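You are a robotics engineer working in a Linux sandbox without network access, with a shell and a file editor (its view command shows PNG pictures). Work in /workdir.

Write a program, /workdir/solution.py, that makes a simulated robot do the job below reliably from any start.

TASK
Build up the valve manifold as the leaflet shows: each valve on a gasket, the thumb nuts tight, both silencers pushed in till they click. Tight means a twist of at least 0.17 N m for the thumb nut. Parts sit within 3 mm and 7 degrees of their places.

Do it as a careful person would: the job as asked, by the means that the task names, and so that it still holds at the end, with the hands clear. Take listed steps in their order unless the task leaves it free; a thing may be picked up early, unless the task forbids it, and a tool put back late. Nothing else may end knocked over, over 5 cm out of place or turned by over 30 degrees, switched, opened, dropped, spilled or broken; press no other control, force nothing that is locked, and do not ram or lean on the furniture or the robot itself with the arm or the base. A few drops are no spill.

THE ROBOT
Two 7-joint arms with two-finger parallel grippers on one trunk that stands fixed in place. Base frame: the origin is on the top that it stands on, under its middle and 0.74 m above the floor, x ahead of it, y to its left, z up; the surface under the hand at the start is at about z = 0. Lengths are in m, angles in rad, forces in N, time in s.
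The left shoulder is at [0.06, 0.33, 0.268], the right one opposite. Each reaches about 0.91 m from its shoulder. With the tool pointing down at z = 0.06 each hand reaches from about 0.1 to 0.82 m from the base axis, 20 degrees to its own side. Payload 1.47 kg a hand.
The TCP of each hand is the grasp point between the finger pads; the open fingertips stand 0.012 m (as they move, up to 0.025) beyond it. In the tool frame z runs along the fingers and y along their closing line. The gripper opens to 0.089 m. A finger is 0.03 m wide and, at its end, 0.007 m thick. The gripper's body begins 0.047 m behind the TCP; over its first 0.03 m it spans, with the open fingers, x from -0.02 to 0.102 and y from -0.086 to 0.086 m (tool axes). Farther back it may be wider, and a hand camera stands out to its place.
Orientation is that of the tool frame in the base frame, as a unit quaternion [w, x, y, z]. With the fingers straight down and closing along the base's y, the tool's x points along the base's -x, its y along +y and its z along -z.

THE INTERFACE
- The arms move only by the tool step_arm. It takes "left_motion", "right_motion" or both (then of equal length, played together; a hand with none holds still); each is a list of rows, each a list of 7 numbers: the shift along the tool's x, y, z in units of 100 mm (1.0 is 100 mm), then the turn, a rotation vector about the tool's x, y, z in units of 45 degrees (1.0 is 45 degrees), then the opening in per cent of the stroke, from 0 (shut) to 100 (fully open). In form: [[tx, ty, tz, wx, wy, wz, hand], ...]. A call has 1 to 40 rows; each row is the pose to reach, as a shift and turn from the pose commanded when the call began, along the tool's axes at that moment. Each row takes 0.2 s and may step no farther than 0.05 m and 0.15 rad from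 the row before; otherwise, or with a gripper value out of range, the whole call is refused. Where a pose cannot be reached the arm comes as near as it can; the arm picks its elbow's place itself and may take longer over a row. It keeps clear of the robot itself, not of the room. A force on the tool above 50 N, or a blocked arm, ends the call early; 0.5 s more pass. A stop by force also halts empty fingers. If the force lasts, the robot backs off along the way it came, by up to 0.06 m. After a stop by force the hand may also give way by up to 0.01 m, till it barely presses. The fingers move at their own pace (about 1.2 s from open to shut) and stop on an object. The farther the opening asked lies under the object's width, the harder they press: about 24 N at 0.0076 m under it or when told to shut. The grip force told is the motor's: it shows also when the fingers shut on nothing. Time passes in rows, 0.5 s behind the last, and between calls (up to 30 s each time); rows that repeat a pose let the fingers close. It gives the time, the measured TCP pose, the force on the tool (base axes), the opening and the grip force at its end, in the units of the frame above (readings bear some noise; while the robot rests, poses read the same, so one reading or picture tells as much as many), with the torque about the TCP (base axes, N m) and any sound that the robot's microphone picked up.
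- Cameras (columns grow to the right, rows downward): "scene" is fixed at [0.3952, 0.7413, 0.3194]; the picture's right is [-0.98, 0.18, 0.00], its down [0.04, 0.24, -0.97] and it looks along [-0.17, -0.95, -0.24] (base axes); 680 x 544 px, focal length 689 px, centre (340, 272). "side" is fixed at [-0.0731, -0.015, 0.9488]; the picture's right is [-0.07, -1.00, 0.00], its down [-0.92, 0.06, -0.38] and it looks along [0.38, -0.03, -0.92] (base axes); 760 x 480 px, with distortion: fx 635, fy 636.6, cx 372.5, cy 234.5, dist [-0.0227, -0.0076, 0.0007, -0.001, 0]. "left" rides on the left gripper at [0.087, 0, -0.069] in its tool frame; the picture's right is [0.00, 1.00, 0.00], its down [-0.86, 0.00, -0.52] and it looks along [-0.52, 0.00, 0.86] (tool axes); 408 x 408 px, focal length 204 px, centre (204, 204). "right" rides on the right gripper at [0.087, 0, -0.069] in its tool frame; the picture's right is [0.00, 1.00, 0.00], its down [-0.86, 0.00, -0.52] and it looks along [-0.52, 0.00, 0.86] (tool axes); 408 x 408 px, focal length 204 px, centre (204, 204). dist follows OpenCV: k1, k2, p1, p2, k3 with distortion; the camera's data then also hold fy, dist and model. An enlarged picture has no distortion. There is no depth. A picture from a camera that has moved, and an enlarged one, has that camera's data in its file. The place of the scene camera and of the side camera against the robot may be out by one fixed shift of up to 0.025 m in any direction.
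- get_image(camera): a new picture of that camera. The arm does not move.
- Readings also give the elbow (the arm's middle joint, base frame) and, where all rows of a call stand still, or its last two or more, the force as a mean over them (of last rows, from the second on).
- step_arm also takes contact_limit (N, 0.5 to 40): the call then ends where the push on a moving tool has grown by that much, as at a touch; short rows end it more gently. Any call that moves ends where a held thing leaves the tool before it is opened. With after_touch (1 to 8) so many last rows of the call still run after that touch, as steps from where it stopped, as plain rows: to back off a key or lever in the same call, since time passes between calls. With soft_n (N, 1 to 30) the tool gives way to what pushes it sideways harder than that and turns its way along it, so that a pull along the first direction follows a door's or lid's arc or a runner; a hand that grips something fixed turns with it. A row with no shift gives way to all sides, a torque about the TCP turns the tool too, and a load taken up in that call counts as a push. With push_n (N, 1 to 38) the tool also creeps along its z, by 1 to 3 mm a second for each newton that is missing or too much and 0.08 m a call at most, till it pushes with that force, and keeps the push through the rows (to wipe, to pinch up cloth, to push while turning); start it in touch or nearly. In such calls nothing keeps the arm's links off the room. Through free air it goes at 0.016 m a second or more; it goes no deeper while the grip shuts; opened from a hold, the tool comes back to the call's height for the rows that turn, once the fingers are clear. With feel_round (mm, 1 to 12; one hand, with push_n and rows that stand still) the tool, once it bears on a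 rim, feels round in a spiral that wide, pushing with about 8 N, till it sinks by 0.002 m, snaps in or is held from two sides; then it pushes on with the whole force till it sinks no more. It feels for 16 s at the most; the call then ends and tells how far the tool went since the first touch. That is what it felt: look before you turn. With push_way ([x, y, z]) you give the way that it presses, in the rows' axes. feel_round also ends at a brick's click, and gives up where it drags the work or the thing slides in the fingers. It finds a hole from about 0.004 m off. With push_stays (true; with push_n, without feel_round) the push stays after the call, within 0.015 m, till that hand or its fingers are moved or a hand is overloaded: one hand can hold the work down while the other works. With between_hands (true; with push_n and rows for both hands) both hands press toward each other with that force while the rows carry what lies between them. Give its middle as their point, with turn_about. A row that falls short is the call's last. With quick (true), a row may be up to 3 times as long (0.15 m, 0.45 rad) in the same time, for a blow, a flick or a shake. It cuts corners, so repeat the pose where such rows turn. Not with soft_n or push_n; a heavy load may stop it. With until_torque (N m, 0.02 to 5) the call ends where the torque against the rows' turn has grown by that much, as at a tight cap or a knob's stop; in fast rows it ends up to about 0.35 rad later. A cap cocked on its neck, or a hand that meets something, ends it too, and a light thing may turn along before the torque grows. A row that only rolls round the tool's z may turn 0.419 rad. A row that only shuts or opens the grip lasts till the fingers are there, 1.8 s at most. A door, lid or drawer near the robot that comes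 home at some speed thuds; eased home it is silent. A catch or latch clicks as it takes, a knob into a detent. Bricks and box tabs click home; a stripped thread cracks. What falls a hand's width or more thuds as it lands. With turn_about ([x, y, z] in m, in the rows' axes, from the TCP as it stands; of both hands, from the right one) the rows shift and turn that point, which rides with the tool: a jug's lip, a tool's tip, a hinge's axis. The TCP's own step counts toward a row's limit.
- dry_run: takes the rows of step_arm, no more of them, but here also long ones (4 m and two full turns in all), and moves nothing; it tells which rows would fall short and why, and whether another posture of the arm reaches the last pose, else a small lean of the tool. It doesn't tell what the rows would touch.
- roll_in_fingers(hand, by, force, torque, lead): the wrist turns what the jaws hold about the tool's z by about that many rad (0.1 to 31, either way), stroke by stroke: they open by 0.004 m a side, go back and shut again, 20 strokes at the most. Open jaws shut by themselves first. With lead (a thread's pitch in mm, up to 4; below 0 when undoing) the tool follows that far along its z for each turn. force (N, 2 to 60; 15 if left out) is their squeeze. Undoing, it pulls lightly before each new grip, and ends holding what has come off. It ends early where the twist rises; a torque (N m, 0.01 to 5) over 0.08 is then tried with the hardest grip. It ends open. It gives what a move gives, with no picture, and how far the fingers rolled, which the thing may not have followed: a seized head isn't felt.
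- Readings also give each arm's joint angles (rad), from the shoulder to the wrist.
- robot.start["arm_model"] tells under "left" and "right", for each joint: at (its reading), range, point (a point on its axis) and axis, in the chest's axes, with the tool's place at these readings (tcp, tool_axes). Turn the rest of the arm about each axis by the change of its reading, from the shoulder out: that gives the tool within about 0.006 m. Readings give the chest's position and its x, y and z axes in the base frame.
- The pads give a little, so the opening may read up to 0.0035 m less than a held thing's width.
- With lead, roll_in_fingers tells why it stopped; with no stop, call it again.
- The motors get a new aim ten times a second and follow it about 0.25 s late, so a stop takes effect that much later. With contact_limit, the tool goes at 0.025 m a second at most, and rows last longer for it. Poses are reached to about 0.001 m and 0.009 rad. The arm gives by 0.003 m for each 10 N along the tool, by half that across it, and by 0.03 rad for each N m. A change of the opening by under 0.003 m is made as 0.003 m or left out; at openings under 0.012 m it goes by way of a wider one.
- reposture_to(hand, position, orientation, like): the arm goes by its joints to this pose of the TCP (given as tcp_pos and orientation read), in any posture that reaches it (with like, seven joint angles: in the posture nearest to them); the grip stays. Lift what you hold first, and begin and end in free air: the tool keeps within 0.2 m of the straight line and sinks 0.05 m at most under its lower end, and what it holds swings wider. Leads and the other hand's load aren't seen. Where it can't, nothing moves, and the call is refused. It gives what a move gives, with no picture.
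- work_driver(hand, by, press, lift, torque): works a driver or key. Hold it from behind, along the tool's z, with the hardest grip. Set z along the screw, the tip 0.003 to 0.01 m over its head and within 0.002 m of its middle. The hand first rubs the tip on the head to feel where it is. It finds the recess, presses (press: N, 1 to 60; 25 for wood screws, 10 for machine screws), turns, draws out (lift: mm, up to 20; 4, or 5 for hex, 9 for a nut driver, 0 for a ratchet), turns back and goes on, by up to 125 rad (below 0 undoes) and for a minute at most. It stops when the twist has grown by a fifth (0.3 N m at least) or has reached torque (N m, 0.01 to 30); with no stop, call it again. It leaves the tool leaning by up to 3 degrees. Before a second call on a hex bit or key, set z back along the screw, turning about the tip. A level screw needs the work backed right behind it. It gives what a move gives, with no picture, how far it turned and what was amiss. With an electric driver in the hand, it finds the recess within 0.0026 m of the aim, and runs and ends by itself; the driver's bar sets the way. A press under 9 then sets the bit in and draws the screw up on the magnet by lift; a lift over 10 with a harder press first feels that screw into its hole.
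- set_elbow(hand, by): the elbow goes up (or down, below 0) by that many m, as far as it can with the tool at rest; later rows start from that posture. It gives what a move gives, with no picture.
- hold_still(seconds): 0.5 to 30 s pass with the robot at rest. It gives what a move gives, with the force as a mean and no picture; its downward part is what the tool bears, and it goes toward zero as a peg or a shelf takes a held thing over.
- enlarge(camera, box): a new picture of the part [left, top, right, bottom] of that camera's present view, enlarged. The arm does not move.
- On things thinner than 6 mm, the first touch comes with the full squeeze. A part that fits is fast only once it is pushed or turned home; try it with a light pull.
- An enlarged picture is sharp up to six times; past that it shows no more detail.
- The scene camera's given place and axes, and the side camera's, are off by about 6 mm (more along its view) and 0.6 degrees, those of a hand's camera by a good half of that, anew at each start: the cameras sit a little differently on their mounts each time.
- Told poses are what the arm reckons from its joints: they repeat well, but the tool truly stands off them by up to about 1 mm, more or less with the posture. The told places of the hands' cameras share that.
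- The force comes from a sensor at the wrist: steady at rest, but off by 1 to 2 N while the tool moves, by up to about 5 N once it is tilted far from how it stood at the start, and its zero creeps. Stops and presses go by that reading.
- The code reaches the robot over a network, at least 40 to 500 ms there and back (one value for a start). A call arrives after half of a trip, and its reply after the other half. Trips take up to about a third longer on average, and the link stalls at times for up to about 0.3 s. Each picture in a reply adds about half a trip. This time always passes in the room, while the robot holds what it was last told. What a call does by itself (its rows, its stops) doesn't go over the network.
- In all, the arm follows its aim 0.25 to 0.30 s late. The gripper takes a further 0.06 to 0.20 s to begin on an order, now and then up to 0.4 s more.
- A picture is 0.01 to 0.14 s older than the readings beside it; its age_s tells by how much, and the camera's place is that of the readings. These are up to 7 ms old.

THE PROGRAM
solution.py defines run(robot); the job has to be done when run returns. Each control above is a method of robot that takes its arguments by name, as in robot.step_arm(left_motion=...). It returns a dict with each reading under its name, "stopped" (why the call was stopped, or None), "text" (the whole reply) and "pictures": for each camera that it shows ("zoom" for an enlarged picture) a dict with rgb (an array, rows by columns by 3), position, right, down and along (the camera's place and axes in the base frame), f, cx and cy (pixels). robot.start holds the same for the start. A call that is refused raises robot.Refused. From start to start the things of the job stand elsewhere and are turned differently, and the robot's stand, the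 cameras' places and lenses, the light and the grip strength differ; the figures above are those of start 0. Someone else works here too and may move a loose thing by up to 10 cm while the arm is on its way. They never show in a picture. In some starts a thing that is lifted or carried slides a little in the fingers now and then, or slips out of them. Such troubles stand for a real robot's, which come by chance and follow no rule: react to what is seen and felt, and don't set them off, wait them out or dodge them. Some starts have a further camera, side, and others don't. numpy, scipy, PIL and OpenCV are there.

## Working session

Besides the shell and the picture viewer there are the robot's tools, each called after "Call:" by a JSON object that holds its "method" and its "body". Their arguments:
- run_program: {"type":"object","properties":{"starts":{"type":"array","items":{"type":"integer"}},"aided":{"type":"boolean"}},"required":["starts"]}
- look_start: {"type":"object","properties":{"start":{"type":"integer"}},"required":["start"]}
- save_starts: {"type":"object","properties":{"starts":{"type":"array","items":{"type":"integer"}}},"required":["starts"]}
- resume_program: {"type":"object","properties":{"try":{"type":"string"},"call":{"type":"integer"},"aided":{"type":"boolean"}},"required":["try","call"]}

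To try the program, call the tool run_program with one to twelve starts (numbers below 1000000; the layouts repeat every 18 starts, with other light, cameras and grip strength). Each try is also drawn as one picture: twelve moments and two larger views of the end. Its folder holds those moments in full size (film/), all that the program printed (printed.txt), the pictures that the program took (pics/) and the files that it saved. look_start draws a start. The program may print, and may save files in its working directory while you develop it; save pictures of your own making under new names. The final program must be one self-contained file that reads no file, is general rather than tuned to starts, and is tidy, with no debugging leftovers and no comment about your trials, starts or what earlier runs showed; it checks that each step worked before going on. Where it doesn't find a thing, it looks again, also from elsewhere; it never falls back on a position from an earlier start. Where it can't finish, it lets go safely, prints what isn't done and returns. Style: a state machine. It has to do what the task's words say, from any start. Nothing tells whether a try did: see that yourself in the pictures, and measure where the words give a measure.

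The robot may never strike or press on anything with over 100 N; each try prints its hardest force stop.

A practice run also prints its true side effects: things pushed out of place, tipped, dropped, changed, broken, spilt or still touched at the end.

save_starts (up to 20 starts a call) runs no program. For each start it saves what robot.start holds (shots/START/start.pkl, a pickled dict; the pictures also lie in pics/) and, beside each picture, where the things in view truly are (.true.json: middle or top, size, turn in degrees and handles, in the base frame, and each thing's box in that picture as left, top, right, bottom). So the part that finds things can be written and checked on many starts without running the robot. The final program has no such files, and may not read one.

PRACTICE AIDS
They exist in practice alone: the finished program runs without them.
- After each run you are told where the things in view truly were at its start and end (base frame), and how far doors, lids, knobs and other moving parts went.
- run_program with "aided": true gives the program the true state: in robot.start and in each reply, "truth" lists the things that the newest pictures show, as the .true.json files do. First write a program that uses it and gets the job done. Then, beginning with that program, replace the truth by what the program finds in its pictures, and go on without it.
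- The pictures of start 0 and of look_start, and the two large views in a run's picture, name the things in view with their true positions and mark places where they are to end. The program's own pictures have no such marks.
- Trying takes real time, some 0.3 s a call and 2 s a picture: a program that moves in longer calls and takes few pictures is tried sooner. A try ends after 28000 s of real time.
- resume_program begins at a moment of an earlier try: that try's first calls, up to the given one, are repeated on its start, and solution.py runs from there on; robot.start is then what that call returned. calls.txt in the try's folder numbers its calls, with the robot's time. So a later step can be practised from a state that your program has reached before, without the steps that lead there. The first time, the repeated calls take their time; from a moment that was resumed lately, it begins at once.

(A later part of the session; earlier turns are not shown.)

```bash
cd /workdir; cat src/e_job.py
```

```text
# ------------------------------------------------------------------ the job

CALIBRATION_VIEWS = [(0, 25, (0.01, 0, 0.11)), (85, 0, (0, 0, 0.1)), (170, 0, (-0.01, 0, 0.1)), (60, -25, (0, 0, 0.1)),
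                     (0, -30, (0, 0, 0.09)), (0, 0, (0, 0.05, 0.09)), (0, 0, (0, -0.05, 0.09))]  # yaw, tilt, place over the manifold
LOOKOUTS = [(0.01, 0.26), (0, 0.08), (-0.08, 0.2), (0.03, 0.38), (0, -0.08), (-0.12, 0), (0.08, 0.2), (0, -0.24)]  # y toward the hand's side
NUT_LOOSE = 6.5 * MM  # a nut that is only put on stands this much above its seat
TIGHT = 0.19          # N m, with a margin
MOST_TRIES = 7


class State(Enum):
    GET_READY = auto()
    CALIBRATE = auto()
    READ_LEAFLET = auto()
    NEXT_STEP = auto()
    FIND = auto()
    PICK = auto()
    SET_ASIDE = auto()
    CARRY = auto()
    LOWER = auto()
    PLUG_IN = auto()
    PRESS_HOME = auto()
    SCREW_DOWN = auto()
    TIGHTEN = auto()
    CHECK = auto()
    RECOVER = auto()
    FINISH = auto()
    DONE = auto()


@dataclass
class Step:
    title: str
    hand: Hand
    kind: Kind
    seat: np.ndarray  # the part's pose on the manifold
    fast: bool = False
    tries: int = 0


class Job:
    """The state machine: each state is the method of its name and gives the next state."""

    def __init__(self, robot):
        readings = {key: value for key, value in robot.start.items() if key != "pictures"}
        self.hands = self.left, self.right = [Hand(robot, name, readings) for name in ("left", "right")]
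        self.hand, self.room, self.steps = self.right, None, None
        self.grasp, self.seat, self.misses = None, None, []
        self.setbacks = 0

    @property
    def step(self):
        return self.steps[0]

    def run(self, state=State.GET_READY):
        while state is not State.DONE:
            try:
                state = getattr(self, state.name.lower())()
            except Trouble as trouble:
                print(f"{state.name}: {trouble}")
                self.setbacks += 1
                state = State.RECOVER if self.setbacks < MOST_TRIES else State.FINISH

    # -------------------------------------------------------------- shared moves

    def take_turn(self, hand):
        if hand is not self.hand:
            self.hand.park()
            self.hand = hand

    def view_of(self, point, distance, radius, tilt=25 * DEG):
        """A picture of the point from above, or None if the arm can't get there."""
        hand = self.hand
        hand.opening = STROKE
        for yaw in (60, 20, 100):
            target = looking_at(np.array(point), distance, hand.side * yaw * DEG, tilt)
            if hand.reaches(hand.route(target)):
                hand.travel(target)
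                return hand.look(point, radius)
        return None

    def close_view(self, part):
        centre = (part.points.min(0) + part.points.max(0)) / 2
        return self.hand.look(centre, np.linalg.norm(part.points - centre, axis=1).max() + 12 * MM)

    def load_in_room(self):
        return Part(self.hand.load.kind, self.hand.tcp @ self.hand.load.pose)

    def follow_load(self):
        """Looks how the part sits in the fingers now."""
        hand, part = self.hand, self.load_in_room()
        if abs(hand.width - self.grasp.width) > 4 * MM:
            raise Trouble(f"the {part.kind.name} is no longer in the fingers")
        T, share = fit_edges([self.close_view(part)], part.kind.edges, part.kind.channel, part.pose,
                             (1.5, 0.5, 1.5, 0.5, 3, 0 if part.kind.is_round else 1), reaches=(4, 2.5, 1.5, 0.8, 0.6))
        if share < 0.5:
            raise Trouble(f"the {part.kind.name} doesn't sit in the fingers as it should")
        hand.load = Part(part.kind, inv(hand.tcp) @ T)

    def let_go(self):
        hand = self.hand
        hand.grip(min(hand.width + 9 * MM, STROKE))
        hand.load = None
        hand.go(raised(hand.aim, 40 * MM), step=0.02, settle=0)

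    def put_down(self, tool):
        self.hand.travel(raised(tool, 15 * MM))
        self.hand.feel(raised(tool, -4 * MM), 5)
        self.let_go()

    def press(self, force, round_about):
        """Pushes the held part down, feeling round for its hole by that many mm."""
        hand = self.hand
        return hand.play([hand.aim] * 2, push_n=force, feel_round=round_about, push_way=list(-hand.aim[2, :3]))

    # -------------------------------------------------------------- getting ready

    def get_ready(self):
        for hand in self.hands:
            hand.opening = STROKE
            hand.park()
        return State.CALIBRATE

    def calibrate(self):
        for hand in (self.right, self.left):
            if hand.manifold is None:
                self.take_turn(hand)
                self.calibrate_camera(self.find_manifold())
        self.room = Room(self.left.manifold)
        return State.READ_LEAFLET

    def find_manifold(self):
        known = [tuple(hand.manifold[:2, 3]) for hand in self.hands if hand.manifold is not None]
        for x, y in known + list(itertools.product((0.28, 0.37, 0.22), (-0.04, 0.05, -0.13, 0.14, -0.22))):
            view = self.view_of((x, y, MANIFOLD_TOP), 0.25 - 0.01 * self.setbacks, 0.125)
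            sighting = view and sight_ports(view)
            if sighting:
                return sighting[0]
        raise Trouble("the manifold is nowhere to be seen")

    def calibrate_camera(self, rough):
        hand, sightings = self.hand, []
        for yaw, tilt, over in CALIBRATION_VIEWS:
            target = tool_pose(place(rough, over), hand.side * yaw * DEG, tilt * DEG)
            if hand.reaches(hand.route(target)):
                hand.travel(target)
                view = hand.look(rough[:3, 3], 0.062)
                sighting = sight_ports(view, rough)
                if sighting:
                    sightings.append((view, *sighting[1:]))
        if len(sightings) < 5:
            raise Trouble(f"the {hand.name} camera saw the ports too seldom")
        correction, manifold, scatter = solve_camera(sightings, rough)
        if scatter > 0.5 * MM:
            raise Trouble(f"the {hand.name} camera's views don't agree")
        hand.correction, hand.manifold = correction, manifold

    def read_leaflet(self):
        for aside in (0, -0.08, 0.08):
            point = self.room.manifold[:3, 3] + (0.17, aside, 0.02)
            view = self.view_of(point, 0.25, 0.17, -12 * DEG)
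            colours = view and valve_order(view, self.room.manifold)
            if colours:
                break
        else:
            raise Trouble("the valves' order can't be read from the leaflet")
        layers = [(self.left, [GASKET] * 3, 0), (self.left, [VALVES[colour] for colour in colours], GASKET_THICK),
                  (self.right, [NUT] * 3, GASKET_THICK + VALVE_HEIGHT)]
        self.steps = [Step(f"{kind.name} on station {number}", hand, kind, shift(0, y * MM, z))
                      for hand, kinds, z in layers for number, kind, y in zip((1, 2, 3), kinds, STATIONS)]
        self.steps += [Step(f"silencer in the {side} exhaust", self.right, STANDING_SILENCER, shift(0, y * MM, -STEM_LENGTH))
                       for side, y in zip(("left", "right"), EXHAUSTS)]
        return State.NEXT_STEP

    # -------------------------------------------------------------- fetching a part

    def next_step(self):
        if not self.steps:
            return State.FINISH
        self.setbacks, self.misses = 0, []
        self.take_turn(self.step.hand)
        return State.FIND

    def find(self):
        hand, room = self.hand, self.room
        self.step.tries += 1
        if self.step.tries > MOST_TRIES:
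            return State.FINISH
        for x, y in LOOKOUTS:
            centre = np.r_[room.manifold[:2, 3] + (x, hand.side * y), 0.01]
            view = self.view_of(centre, 0.27, 0.14)
            if view is None:
                continue
            looks = looks_of(view, centre[2])
            tray = find_tray(view, looks)
            room.tray = room.tray if tray is None else tray
            room.loose = [part for part in survey(view, looks, centre, 0.14, room.floor) if not room.is_built_in(part)]
            wanted = [part for part in room.loose if part.kind.name == self.step.kind.name]
            while wanted:
                part = self.plan_grasp(wanted).part
                if self.take_a_close_look(part):
                    return State.PICK
                wanted.remove(part)
        raise Trouble(f"no {self.step.kind.name} is to be seen")

    def plan_grasp(self, parts):
        hand, options = self.hand, []
        for part in parts:
            obstacles = self.room.obstacles(but=part)
            for cost, grasp in grasps(part):
                tool = grasp.tool
                tried = sum(np.allclose(tool[:3, 3], miss[:3, 3], atol=8 * MM) and np.allclose(tool, miss, atol=0.4) for miss in self.misses)
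                options.append((cost + crowding(tool, grasp.opening, obstacles) + strain(hand, tool) + 3 * tried, grasp))
        self.grasp = first_in_reach(hand, options, lambda grasp: hand.route(raised(grasp.tool, 70 * MM)) + [grasp.tool])
        return self.grasp

    def take_a_close_look(self, part):
        self.hand.travel(raised(self.grasp.tool, 70 * MM))
        T = confirm(part, self.close_view(part))
        if T is not None:
            part.pose = T
        return T is not None

    def pick(self):
        hand, part = self.hand, self.grasp.part
        grasp = self.plan_grasp([part])
        self.misses.append(grasp.tool)
        hand.opening = grasp.opening
        hand.travel(raised(grasp.tool, 60 * MM), settle=0)
        hand.go(raised(grasp.tool, 35 * MM))
        if hand.feel(grasp.tool, 5):
            if hand.tcp[2, 3] > grasp.tool[2, 3] + grasp.depth - 1 * MM:
                raise Trouble(f"the fingers met something on their way down to the {part.kind.name}")
            hand.go(raised(hand.aim, 1 * MM))
        hand.grip(0)
        if abs(hand.width - grasp.width) > 4 * MM:
            raise Trouble(f"the fingers didn't close on the {part.kind.name}")
        hand.load = squared(Part(part.kind, inv(hand.tcp) @ part.pose))
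        hand.go(raised(hand.aim, 30 * MM), step=0.015)
        self.room.loose.remove(part)
        return State.SET_ASIDE if part.kind is LYING_SILENCER and not grasp.tilt else State.CARRY

    def set_aside(self):
        """Lays the silencer down where the hand has room to grip it at a slant."""
        hand, room, options = self.hand, self.room, []
        obstacles, was = room.obstacles(), self.grasp.part
        in_tray = room.tray is not None
        base = room.tray if in_tray else flat(*was.middle[:2], 0)
        for (x, y, _), yaw in itertools.product(slab(-40, 40, -60, 60, 0, 10), ALL_YAWS[::2]):
            lying = flat(x, y, TRAY_FLOOR + 8 * MM if in_tray else was.middle[2], yaw) @ LYING_SILENCER.rest @ shift(z=-26 * MM)
            part = Part(LYING_SILENCER, base @ lying)
            gap = np.linalg.norm(part.points[::5, None] - obstacles[np.linalg.norm(obstacles - part.middle, axis=1) < 0.05], axis=2).min(initial=1)
            if gap > 8 * MM:
                again = slanted_grasp(part)
                put = part.pose @ inv(was.pose) @ self.grasp.tool
                options.append((crowding(put, self.grasp.opening + 4 * MM, obstacles) + crowding(again.tool, again.opening + 8 * MM, obstacles)
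                                + strain(hand, put) + strain(hand, again.tool) + np.hypot(x, y) / 0.1, (put, again.tool)))
        put, _ = first_in_reach(hand, options, lambda poses: hand.route(poses[0]) + hand.route(poses[1], poses[0]))
        self.put_down(put)
        return State.FIND

    # -------------------------------------------------------------- building it in

    def over_seat(self, by):
        """The tool pose that holds the part this far above its seat."""
        return raised(self.seat, by) @ inv(self.hand.load.pose)

    def above_seat(self):
        return self.load_in_room().pose[2, 3] - self.seat[2, 3]

    @property
    def entry(self):
        """How far above its seat the part meets its stud or port."""
        return STEM_LENGTH if self.step.kind is STANDING_SILENCER else STUD_HEIGHT - self.step.seat[2, 3]

    def carry(self):
        hand, obstacles = self.hand, self.room.obstacles()
        self.follow_load()
        held = inv(hand.load.pose)
        seats = [hand.manifold @ self.step.seat @ turn(z=yaw) for yaw in (ALL_YAWS if self.step.kind.is_round else [0])]
        options = [(crowding(seat @ held, self.grasp.width + 9 * MM, obstacles) + strain(hand, seat @ held), seat) for seat in seats]
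        self.seat = first_in_reach(hand, options, lambda seat: hand.route(raised(seat, self.entry + 8 * MM) @ held) + [seat @ held])
        hand.travel(self.over_seat(self.entry + 8 * MM))
        return State.PLUG_IN if self.step.kind is STANDING_SILENCER else State.LOWER

    def line_up(self):
        self.follow_load()
        self.hand.go(self.over_seat(self.entry + 5 * MM), step=0.01)

    def lower(self):
        hand = self.hand
        rest = {GASKET: 3 * MM, NUT: NUT_LOOSE}.get(self.step.kind, 0)  # under a gasket the fingertips touch first
        for _ in range(3):
            self.line_up()
            hand.feel(self.over_seat(-2 * MM), 5)
            if self.above_seat() > self.entry - 2.5 * MM:
                self.press(8, 4)
                hand.feel(raised(hand.aim, -2 * MM - self.above_seat()), 5)
            if self.above_seat() < rest + 2.5 * MM:
                self.let_go()
                return State.CHECK
            hand.go(raised(hand.aim, self.entry + 8 * MM - self.above_seat()), step=0.01)
        raise Trouble(f"the {self.step.kind.name} doesn't go down on its stud")

    def plug_in(self):
        hand = self.hand
        for _ in range(3):
            self.line_up()
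            hand.feel(self.over_seat(0), 5)
            reply = self.press(25, 3)
            self.step.fast = "snap" in reply["text"] or "click" in reply["text"]
            if self.above_seat() < self.entry - 1.5 * MM:
                self.let_go()
                return State.CHECK
            hand.go(raised(hand.aim, 10 * MM), step=0.01)
        raise Trouble("the silencer doesn't enter its port")

    def press_home(self):
        """Pushes on the silencer's top with shut fingers."""
        hand = self.hand
        top = place(hand.manifold @ self.step.seat, (0, 0, 51 * MM))
        pressed = tool_pose(top + (0, 0, fingertip(0)), hand.side * 60 * DEG)
        hand.opening = 0
        hand.travel(raised(pressed, 25 * MM), settle=6)
        reply = hand.play(hand.rows_to([raised(pressed, -10 * MM)], 2 * MM, 0.05), contact_limit=28)
        self.step.fast = "snap" in reply["text"] or "click" in reply["text"]
        hand.go(raised(pressed, 30 * MM), settle=0)
        return State.CHECK

    def on_nut(self, yaw, by=0.0):
        return tool_pose(place(self.hand.manifold @ self.step.seat, (0, 0, 7 * MM + fingertip(NUT.width) + by)), yaw)

    def roll(self, angle, **options):
        """Rolls the tool about its own axis, clockwise from above."""
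        count = int(abs(angle) / 0.41) + 1
        return self.hand.play([self.hand.aim @ turn(z=angle * (i + 1) / count) for i in range(count)], **options)

    def stroke(self, length, torque, press=0.0):
        """Turns the open hand back, grips the nut and turns it. Tells whether the twist rose to torque."""
        hand = self.hand
        hand.grip(NUT.width + 8 * MM)
        self.roll(-np.clip(2.5 - hand.side * hand.joints[6], 0, length))
        hand.go(self.on_nut(tool_yaw(hand.aim), press))
        hand.grip(0)
        if abs(hand.width - NUT.width) > 3 * MM:
            raise Trouble("the fingers didn't close on the nut")
        if press:
            hand.play([raised(hand.aim, -press)])
        reply = self.roll(min(length, 2.8 + hand.side * hand.joints[6]), until_torque=torque)
        return "torque" in (reply["stopped"] or "")

    def screw_down(self):
        hand = self.hand
        hand.opening = NUT.width + 8 * MM
        hand.travel(self.on_nut(0, 25 * MM))
        if hand.feel(self.on_nut(0), 5):
            raise Trouble("the fingers met something on their way down to the nut")
        for stroke in range(13):
            if self.stroke(5.0, 0.08, 1.5 * MM if stroke == 0 else 0):
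                return State.TIGHTEN
        raise Trouble("the nut doesn't come to its seat")

    def tighten(self):
        for _ in range(12):
            if self.stroke(3.2, TIGHT):
                self.step.fast = True
                break
        self.let_go()
        return State.CHECK

    def check(self):
        """Looks whether and how the step's part sits on the manifold."""
        hand, step = self.hand, self.step
        seat = hand.manifold @ step.seat
        hand.opening = STROKE
        hand.travel(tool_pose(place(seat, (0.01, 0, 0.1)), hand.side * 30 * DEG))
        view = self.close_view(Part(step.kind, seat))
        slack = (0.4, 0.4, 3, 1, 1, 0 if step.kind.is_round else 4)
        T, share = max((fit_edges([view], step.kind.edges, step.kind.channel, raised(seat, z * MM), slack) for z in (0, 4, 8, 12)),
                       key=lambda fit: fit[1])
        off = as_vector(inv(seat) @ T)
        if share < 0.65 or np.linalg.norm(off[:2]) > 2 * MM or np.linalg.norm(off[3:]) > 5 * DEG:
            return State.FIND
        if off[2] < 2 * MM and (step.fast or not step.kind.is_round):
            self.room.built.append(Part(step.kind, seat))
            self.steps.pop(0)
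            return State.NEXT_STEP
        step.tries += 1
        if step.tries > MOST_TRIES:
            return State.FINISH
        return {NUT: State.SCREW_DOWN, STANDING_SILENCER: State.PRESS_HOME}.get(step.kind, State.FIND)

    # -------------------------------------------------------------- setbacks and the end

    def free_hand(self):
        """Puts back what the hand still holds, and lifts it clear."""
        hand = self.hand
        hand.resync()
        if hand.load and hand.width > 5 * MM:
            self.put_down(self.grasp.tool)
        else:
            self.let_go()

    def recover(self):
        self.free_hand()
        if self.setbacks > 1:
            self.hand.park()
        if self.steps is None:
            return State.CALIBRATE if self.room is None else State.READ_LEAFLET
        return State.CHECK

    def finish(self):
        for action in (self.free_hand, self.hand.park):
            try:
                action()
            except Trouble as trouble:
                print(f"FINISH: {trouble}")
        if self.steps is None:
            print("Not done: nothing is built.")
        elif self.steps:
            print("Not done:", "; ".join(step.title for step in self.steps))
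        else:
            print("The manifold is built.")
        return State.DONE


def run(robot):
    Job(robot).run()
```

```bash
cd /workdir; cat src/b_manifold.py src/c_parts.py
```

```text
# ------------------------------------------------------------------ the manifold
# Its frame: origin at the foot of the middle stud, x away from the fittings, y toward station 1.

MANIFOLD_TOP = 33.5 * MM
STATIONS = (50, 0, -50)
EXHAUSTS = (104, -104)
STUD_HEIGHT = 42 * MM
STATION_PORTS = [(x, y) for x in (-11, 11, 21) for y in (-5, 5)]
PORTS = np.array([(x, y + station, 0) for station in STATIONS for x, y in STATION_PORTS]) * MM


def port_spots(view):
    """The pixels of round black spots on bare metal that have the size of the manifold's ports."""
    scale = view.f / max(view.eye[2] - MANIFOLD_TOP, 0.05)
    around = cv2.medianBlur(view.rgb.astype(np.uint8), 2 * int(7 * MM * scale) + 3).astype(np.float32) + 1
    shade = cv2.GaussianBlur(view.rgb.mean(2), (0, 0), 0.6) / around.mean(2)
    window = np.ones((2 * int(3 * MM * scale) + 1,) * 2, np.uint8)
    deepest = cv2.erode(shade, window)
    darkness = np.where((deepest < 0.7) & (around.min(2) > 0.7 * around.max(2)), 0.5 * (1 + deepest) - shade, -0.2)
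    dark = cv2.resize(darkness, None, fx=3, fy=3, interpolation=cv2.INTER_CUBIC) > 0
    spots = []
    for outline in cv2.findContours(dark.astype(np.uint8), cv2.RETR_LIST, cv2.CHAIN_APPROX_NONE)[0]:
        if not 12 < len(outline) < 600:
            continue
        rim = view.on_level((outline[:, 0] + 0.5) / 3, MANIFOLD_TOP)[:, :2]
        middle = rim.mean(0)
        a, b, c = np.linalg.lstsq(np.c_[2 * (rim - middle), np.ones(len(rim))], np.sum((rim - middle) ** 2, 1), rcond=None)[0]
        radii = np.linalg.norm(rim - middle - (a, b), axis=1)
        if 1.5 * MM < radii.mean() < 2.5 * MM + 0.5 / scale and radii.std() < 0.1 * MM + 0.15 / scale:
            spots.append(view.project(np.r_[middle + (a, b), MANIFOLD_TOP]))
    return np.reshape(spots, (-1, 2))


def match_ports(spots, near=None):
    """Lays the port pattern on spots (x, y). Gives the manifold's pose and (spot, port) pairs, or None."""
    best = (12 if near is None else 7, None)  # unless its place is known, all three stations have to show
    spots, ports = spots[:, 0] + 1j * spots[:, 1], PORTS[:, 0] + 1j * PORTS[:, 1]
    for i, j in itertools.permutations(range(len(spots)), 2):
        for pitch in (6, 12):
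            factor = (spots[j] - spots[i]) / (ports[pitch] - ports[0])
            if abs(abs(factor) - 1) > 0.12:
                continue
            for k in range(len(ports) - pitch):
                origin = spots[i] - factor * ports[k]
                if near is not None and abs(origin - complex(*near[:2, 3])) > 20 * MM:
                    continue
                gaps = np.abs(spots[:, None] - origin - factor * ports)
                hits = gaps.min(1) < 1.5 * MM
                worth = hits.sum() - gaps.min(1)[hits].mean() / (2 * MM)
                if worth > best[0]:
                    pairs = np.c_[np.flatnonzero(hits), gaps.argmin(1)[hits]]
                    best = (worth, (flat(origin.real, origin.imag, MANIFOLD_TOP, np.angle(factor)), pairs))
    return best[1]


def sight_ports(view, near=None):
    """The manifold's rough pose in this view, with the pixels of the ports seen and their places on it."""
    pixels = port_spots(view)
    match = match_ports(view.on_level(pixels, MANIFOLD_TOP), near)
    return match and (match[0], pixels[match[1][:, 0]], PORTS[match[1][:, 1]])


def solve_camera(sightings, rough):
    """The camera's offset from its told place and the manifold's pose, from (view, pixels, ports) sightings."""
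    def manifold(x):
        return rough @ nudge(x[6:])

    def misses(x):
        rows = [x[:3] / (4 * MM), x[3:6] / (0.5 * DEG), [x[8] / (1 * MM)], x[9:11] / (0.15 * DEG)]
        for view, pixels, ports in sightings:
            view.camera = view.told @ nudge(x[:6])
            points = place(manifold(x), ports)
            rows.append((view.on_level(pixels, points[:, 2:]) - points)[:, :2].ravel() / (0.4 * MM))
        return np.concatenate(rows)

    solution = least_squares(misses, np.zeros(12), x_scale=1e-3, loss="soft_l1", f_scale=1.5)
    return nudge(solution.x[:6]), manifold(solution.x), np.std(misses(solution.x)[9:]) * 0.4 * MM


# ------------------------------------------------------------------ the parts
# Their frames: origin in the middle of the underside (of gasket and valve: under the stud hole),
# z up as built in, x away from the pin hole. Their shapes are given in mm.

GASKET_THICK, VALVE_HEIGHT, STEM_LENGTH = 3 * MM, 28 * MM, 14.5 * MM
TRAY_HALF, TRAY_FLOOR, TRAY_RIM = np.array([74.5, 92]) * MM, 5 * MM, 12 * MM
HUES = {"red": 10, "yellow": 46, "green": 130, "blue": 220}
CHROMA = {"red": np.array([1, -0.7, -0.3]), "blue": np.array([-0.8, -0.2, 1]),
          "green": np.array([-0.7, 1, -0.3]), "yellow": np.array([0.6, 0.4, -1])}
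SILENCER_PROFILE = ((1, 14.5, 3.9), (14.5, 22.5, 7.6), (22.5, 49, 7.5))


def block(low, high, eye):
    """The edges of a coloured block that the eye sees; beyond its outline there is less colour."""
    limits, found = np.array([low, high], float), []
    for a, b, c in ((0, 1, 2), (1, 2, 0), (2, 0, 1)):
        for i, j in itertools.product((0, 1), repeat=2):
            ways = [np.eye(3)[axis] * (2 * end - 1) for axis, end in ((a, i), (b, j))]
            start, end = limits.copy()
            start[[a, b]] = end[[a, b]] = limits[i, a], limits[j, b]
            facing = [unit(eye / MM - (start + end) / 2) @ way for way in ways]
            if max(facing) > 0.15 and min(facing) < 0.02:
                found.append(line(start, end, ways[np.argmin(facing)]))
            elif min(facing) > 0.15:
                found.append(line(start, end))
    return np.vstack(found)


def gasket_edges(eye):
    holes = [(0, 0, 3.45), (-22, 0, 2.95)] + [(x, y, 2.25) for x, y in STATION_PORTS]
    return np.vstack([block((-32, -13, 0), (32, 13, 3), eye)] + [ring(x, y, 3, r, "in", 12) for x, y, r in holes])


def valve_edges(eye):
    body = block((-32, -13, 0), (32, 13, 28), eye)
    hidden = (body[:, 0] > 31.9 * MM) & (body[:, 2] < 27.9 * MM) & (eye[0] > 32 * MM)
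    return np.vstack([body[~hidden], ring(0, 0, 28, 3.65, "in", 20), ring(-22, 0, 28, 3.15, "in", 20), frame(14.1, 30.4, 10.2, 28, -1)])


def nut_edges(eye):
    return np.vstack([ring(0, 0, 16, 3.3, None, 32), ring(0, 0, 15.5, 11.7, None, 32)])


def silencer_edges(eye):
    """The outline of the turned body as the eye sees it, and the line between its black and white."""
    x, y, height = eye / MM
    toward, distance = np.arctan2(y, x), max(np.hypot(x, y), 9)
    near, far = (toward - 1.3, toward + 1.3), (toward + np.pi - 1.3, toward + np.pi + 1.3)
    found = [ring(0, 0, 22.5, 7.5, None, 14, near), ring(0, 0, 51, 6, None, 12, far if height > 51 else near)]
    if height < 14.5 + 0.5 * distance:
        found.append(ring(0, 0, 0, 3, None, 8, near if height > 0 else far))
    for low, high, radius in SILENCER_PROFILE:
        low, high = (low, high) if low > 1 else (low, high - np.clip(7 * (height - high) / distance, 0, 11))
        for angle in toward + np.array([-1, 1]) * np.arccos(radius / distance):
            rim = radius * np.cos(angle), radius * np.sin(angle)
            found.append(line((*rim, low), (*rim, high), spacing=1.5))
    return np.vstack(found)


def grid(xs, ys, zs):
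    return np.array(list(itertools.product(xs, ys, zs)), float) * MM


def circle(radius, z, count=12):
    return ring(0, 0, z, radius, count=count)[:, :3]


def slab(x0, x1, y0, y1, z, spacing=4):
    """Points all over a level rectangle."""
    return grid(np.linspace(x0, x1, int((x1 - x0) / spacing) + 2), np.linspace(y0, y1, int((y1 - y0) / spacing) + 2), [z])


@dataclass(eq=False)
class Kind:
    """A kind of part in one way of resting."""
    name: str
    edges: Callable
    channel: np.ndarray    # the mix of colours in which its edges show best
    patches: list          # (look, points); the first lies round its middle and tells nothing of its heading
    bulk: np.ndarray       # points on it that a gripper has to keep off
    width: float           # across the grip
    level: float = 5 * MM  # the height of its origin in a tray
    rise: float = 2        # by how many mm that may differ
    rest: np.ndarray = field(default_factory=lambda: np.eye(4))
    headings: int = 1      # how many the search has to try
    is_round: bool = False

    @property
    def middle(self):
        return self.patches[0][1].mean(0)


def valve(colour):
    return Kind(f"{colour} valve", valve_edges, CHROMA[colour],
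                [("hole", circle(1.5, 28, 4)), (colour, circle(8, 28, 6)), ("black", grid((37, 42, 50), (-9, 9), [27])),
                 (colour, grid((-28, -18, -8, 2, 10), (-9.5, 9.5), [28])), ("not " + colour, grid((18, 26), (-6, 0, 6), [28])),
                 ("edge", grid((-28, -14, 0), (-13, 13), [28]))],
                slab(-32, 54, -13, 13, 28), 26 * MM, headings=36)


GASKET = Kind("gasket", gasket_edges, CHROMA["red"],
              [("red", circle(7, 3, 6)), ("red", grid((-28, -16, 16, 28), (-10, 10), [3])), ("not red", circle(0.7, 3, 3)),
               ("not red", np.vstack([grid((-26, 0, 26), (-18, 18), [3]), grid((-38, 38), (-7, 7), [3])]))],
              slab(-32, 32, -13, 13, 3), 26 * MM, level=14 * MM, rise=8, headings=36)
VALVES = {colour: valve(colour) for colour in ("blue", "yellow", "green")}
NUT = Kind("thumb nut", nut_edges, GREY,
           [("hole", circle(1.5, 16, 4)), ("plain", circle(7.5, 16)), ("edge", circle(11.5, 16, 20)), ("not hole", circle(7.5, 16))],
           np.vstack([circle(12, 16, 30), circle(6, 16)]), 24 * MM, is_round=True)
SILENCER_BULK = np.vstack([circle(4, z, 8) for z in range(0, 15, 3)] + [circle(8, z) for z in range(15, 52, 3)])
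STANDING_SILENCER = Kind("silencer", silencer_edges, GREY,
                         [("plain", circle(4, 51, 6)), ("not hole", circle(1.5, 51, 4)), ("edge", circle(7.5, 50, 16)),
                          ("plain", grid([0], [0], (32, 38, 44))), ("not edge", circle(1.5, 51, 4))],
                         SILENCER_BULK, 16 * MM, level=7.5 * MM, is_round=True)
LYING_SILENCER = Kind("silencer", silencer_edges, GREY,
                      [("plain", grid([0], (-2, 2), (33, 37))), ("black", grid([0], [0], (4, 8, 12))), ("black", grid([0], (-4, 0, 4), [18.5])),
                       ("plain", grid([0], (-4, 4), (27, 36, 45))), ("edge", grid([0], (-7.5, 7.5), (27, 33, 39, 45))),
                       ("not black", grid([0], (-9, 9), (3, 8)))],
                      SILENCER_BULK, 16 * MM, level=13 * MM, rest=turn(y=np.pi / 2), headings=36, is_round=True)
KINDS = [GASKET, *VALVES.values(), NUT, LYING_SILENCER, STANDING_SILENCER]


@dataclass(eq=False)
class Part:
    kind: Kind
    pose: np.ndarray
    view: View = None  # in which it was found

    @property
    def points(self):
        return place(self.pose, self.kind.bulk)

    @property
    def middle(self):
        return place(self.pose, self.kind.middle)


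# ------------------------------------------------------------------ finding parts

def ramp(value, zero, one):
    return np.clip((value - zero) / (one - zero), 0, 1).astype(np.float32)


def looks_of(view, level):
    """Images that tell, from 0 to 1, how much each pixel has of a look."""
    scale = MM * view.f / view.depth(view.on_level(np.array(view.rgb.shape[1::-1]) / 2, level))
    rgb = cv2.GaussianBlur(view.rgb, (0, 0), 0.4 * scale)
    hue, saturation, value = cv2.split(cv2.cvtColor(rgb / 255, cv2.COLOR_RGB2HSV))
    coloured = ramp(saturation, 0.3, 0.42) * ramp(value, 0.12, 0.2)
    looks = {name: coloured * ramp(np.abs((hue - middle + 180) % 360 - 180), 22 + 18 * (middle > 90), 14 + 18 * (middle > 90))
             for name, middle in HUES.items()}
    looks["plain"] = ramp(saturation, 0.4, 0.27) * ramp(value, 0.22, 0.32)
    looks["black"] = ramp(value, 0.36, 0.26) * (1 - coloured)
    grey = rgb.mean(2)
    looks["hole"] = ramp(grey / (cv2.medianBlur(grey.astype(np.uint8), 2 * int(8 * scale) + 1) + 1.0), 0.85, 0.65)
    slopes = np.gradient(np.log(rgb + 15), axis=(0, 1))
    steep = np.hypot(*slopes).max(2) * scale
    looks["edge"] = cv2.dilate(ramp(steep, 0.03, 0.08), np.ones((2 * int(scale + 0.5) + 1,) * 2, np.uint8))
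    return looks


def likeness(view, looks, kind, rotation, origins, least=0.0, patches=slice(None)):
    """How much the picture looks like the part at each origin: the worst and the mean of its patches."""
    worst, total = np.ones(len(origins)), np.zeros(len(origins))
    for look, points in kind.patches[patches]:
        alive = np.flatnonzero(worst >= least)
        for chunk in np.array_split(alive, len(alive) // 30000 + 1) if len(alive) else []:
            share = view.at(view.project(origins[chunk, None] + points @ rotation.T), looks[look.split()[-1]]).mean(1)
            share = 1 - share if look.startswith("not") else share
            worst[chunk], total[chunk] = np.minimum(worst[chunk], share), total[chunk] + share
    return np.where(worst >= least, (worst + total / len(kind.patches[patches])) / 2, 0)


def spot(view, looks, kind, middles, least):
    """Where parts of this kind seem to rest, best first, given the places to try for their middles."""
    middles = middles[view.sees(middles)]
    middles = middles[likeness(view, looks, kind, kind.rest[:3, :3], middles - place(kind.rest, kind.middle), 0.5, slice(1)) > 0]
    poses = [turn(z=2 * np.pi * k / kind.headings) @ kind.rest for k in range(kind.headings)]
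    scores = np.array([likeness(view, looks, kind, T[:3, :3], middles - place(T, kind.middle), 0.5) for T in poses])
    found = []
    while scores.size and scores.max() > least:
        k, i = np.unravel_index(np.argmax(scores), scores.shape)
        best = np.flatnonzero((scores[k] > scores[k, i] - 0.03) & (np.linalg.norm(middles - middles[i], axis=1) < 5 * MM))
        found.append((shift(*(middles[best].mean(0) - place(poses[k], kind.middle))) @ poses[k], scores[k, i]))
        scores[:, np.linalg.norm((middles - middles[i])[:, :2], axis=1) < 0.9 * kind.width] = 0
    return found


def measure(views, kind, guess, rise):
    """Fits a resting part, whose height may be out by rise (mm). Gives its pose and the share of edges found."""
    slack = np.abs(kind.rest[:3, :3].T) @ np.array([[4, 1.0], [4, 1.0], [rise, 10]])
    if kind.is_round:
        slack[2, 1] = 0
    guesses = [guess, guess @ turn(z=np.pi)] if kind is GASKET else [guess]
    return max((fit_edges(views, kind.edges, kind.channel, T, slack.T.ravel()) for T in guesses), key=lambda fit: fit[1])


def survey(view, looks, centre, radius, floor):
    """All parts that rest about the centre; floor gives the height of what is under them."""
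    parts = []
    xy = centre[:2] + slab(-radius / MM, radius / MM, -radius / MM, radius / MM, 0, 1.5)[:, :2]
    for kind in KINDS:
        heights = floor(xy) + kind.level + place(kind.rest, kind.middle)[2]
        for guess, score in spot(view, looks, kind, np.c_[xy, heights], 0.88)[:6]:
            T, share = measure([view], kind, guess, kind.rise)
            pixel, scale = view.project(place(T, kind.middle)), view.f / view.depth(T[:3, 3])
            taken = any(np.linalg.norm(view.project(part.points) - pixel, axis=1).min() < 4 * MM * scale for part in parts)
            least = 0.77 if kind is STANDING_SILENCER else 0.4 if score > 0.96 else 0.65
            if share > least and not taken:
                parts.append(Part(kind, T, view))
    return parts


def confirm(part, near):
    """Seeks the part in a near view along the ray of the view that found it and fits it to both. Gives its pose or None."""
    far, middle = part.view, part.middle
    ray = far.on_level(far.project(middle), middle[2] + np.arange(-18, 36, 1.5)[:, None] * MM)
    places = (ray[:, None] + grid((-1.5, 0, 1.5), (-1.5, 0, 1.5), [0])).reshape(-1, 3)
    for T, _ in spot(near, looks_of(near, middle[2]), part.kind, places, 0.8)[:1]:
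        T, share = measure([far, near], part.kind, T, 4)
        if share > 0.55:
            return T
    return None


def blobs(mask):
    """The outlines of the mask's patches, largest first."""
    outlines = cv2.findContours(mask.astype(np.uint8), cv2.RETR_EXTERNAL, cv2.CHAIN_APPROX_NONE)[0]
    return sorted((outline[:, 0] for outline in outlines), key=cv2.contourArea, reverse=True)


def find_tray(view, looks):
    """The pose of the yellow tray, if all of it is in the view."""
    for outline in blobs(looks["yellow"] > 0.5)[:1]:
        rim = view.on_level(outline + 0.5, TRAY_RIM)[:, :2]
        corners = cv2.boxPoints(cv2.minAreaRect(rim.astype(np.float32)))
        short, long = sorted(corners[1:3] - corners[:2], key=np.linalg.norm)
        if np.allclose([np.linalg.norm(short), np.linalg.norm(long)], 2 * TRAY_HALF, atol=8 * MM):
            return flat(*corners.mean(0), 0, np.arctan(short[1] / short[0]))
    return None


def valve_order(view, manifold):
    """The valves' colours from left to right, from the largest drawing that has all three in a row, or None."""
    looks, found = looks_of(view, 0.03), []
    for colour in VALVES:
        drawn = [(colour, view.on_level(outline.mean(0), 0.03), cv2.contourArea(outline)) for outline in blobs(looks[colour] > 0.5)]
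        found.append([blob for blob in drawn if blob[1][0] > manifold[0, 3] + 0.12 and blob[2] > 20][:5])
    for triple in sorted(itertools.product(*found), key=lambda triple: -min(blob[2] for blob in triple)):
        colours, (left, middle, right), _ = zip(*sorted(triple, key=lambda blob: -blob[1][1]))
        span = left - right
        if 0.02 < span[1] < 0.09 and abs(span[0]) < 0.6 * span[1] and np.linalg.norm((left + right) / 2 - middle) < 0.2 * span[1]:
            return colours
    return None
```

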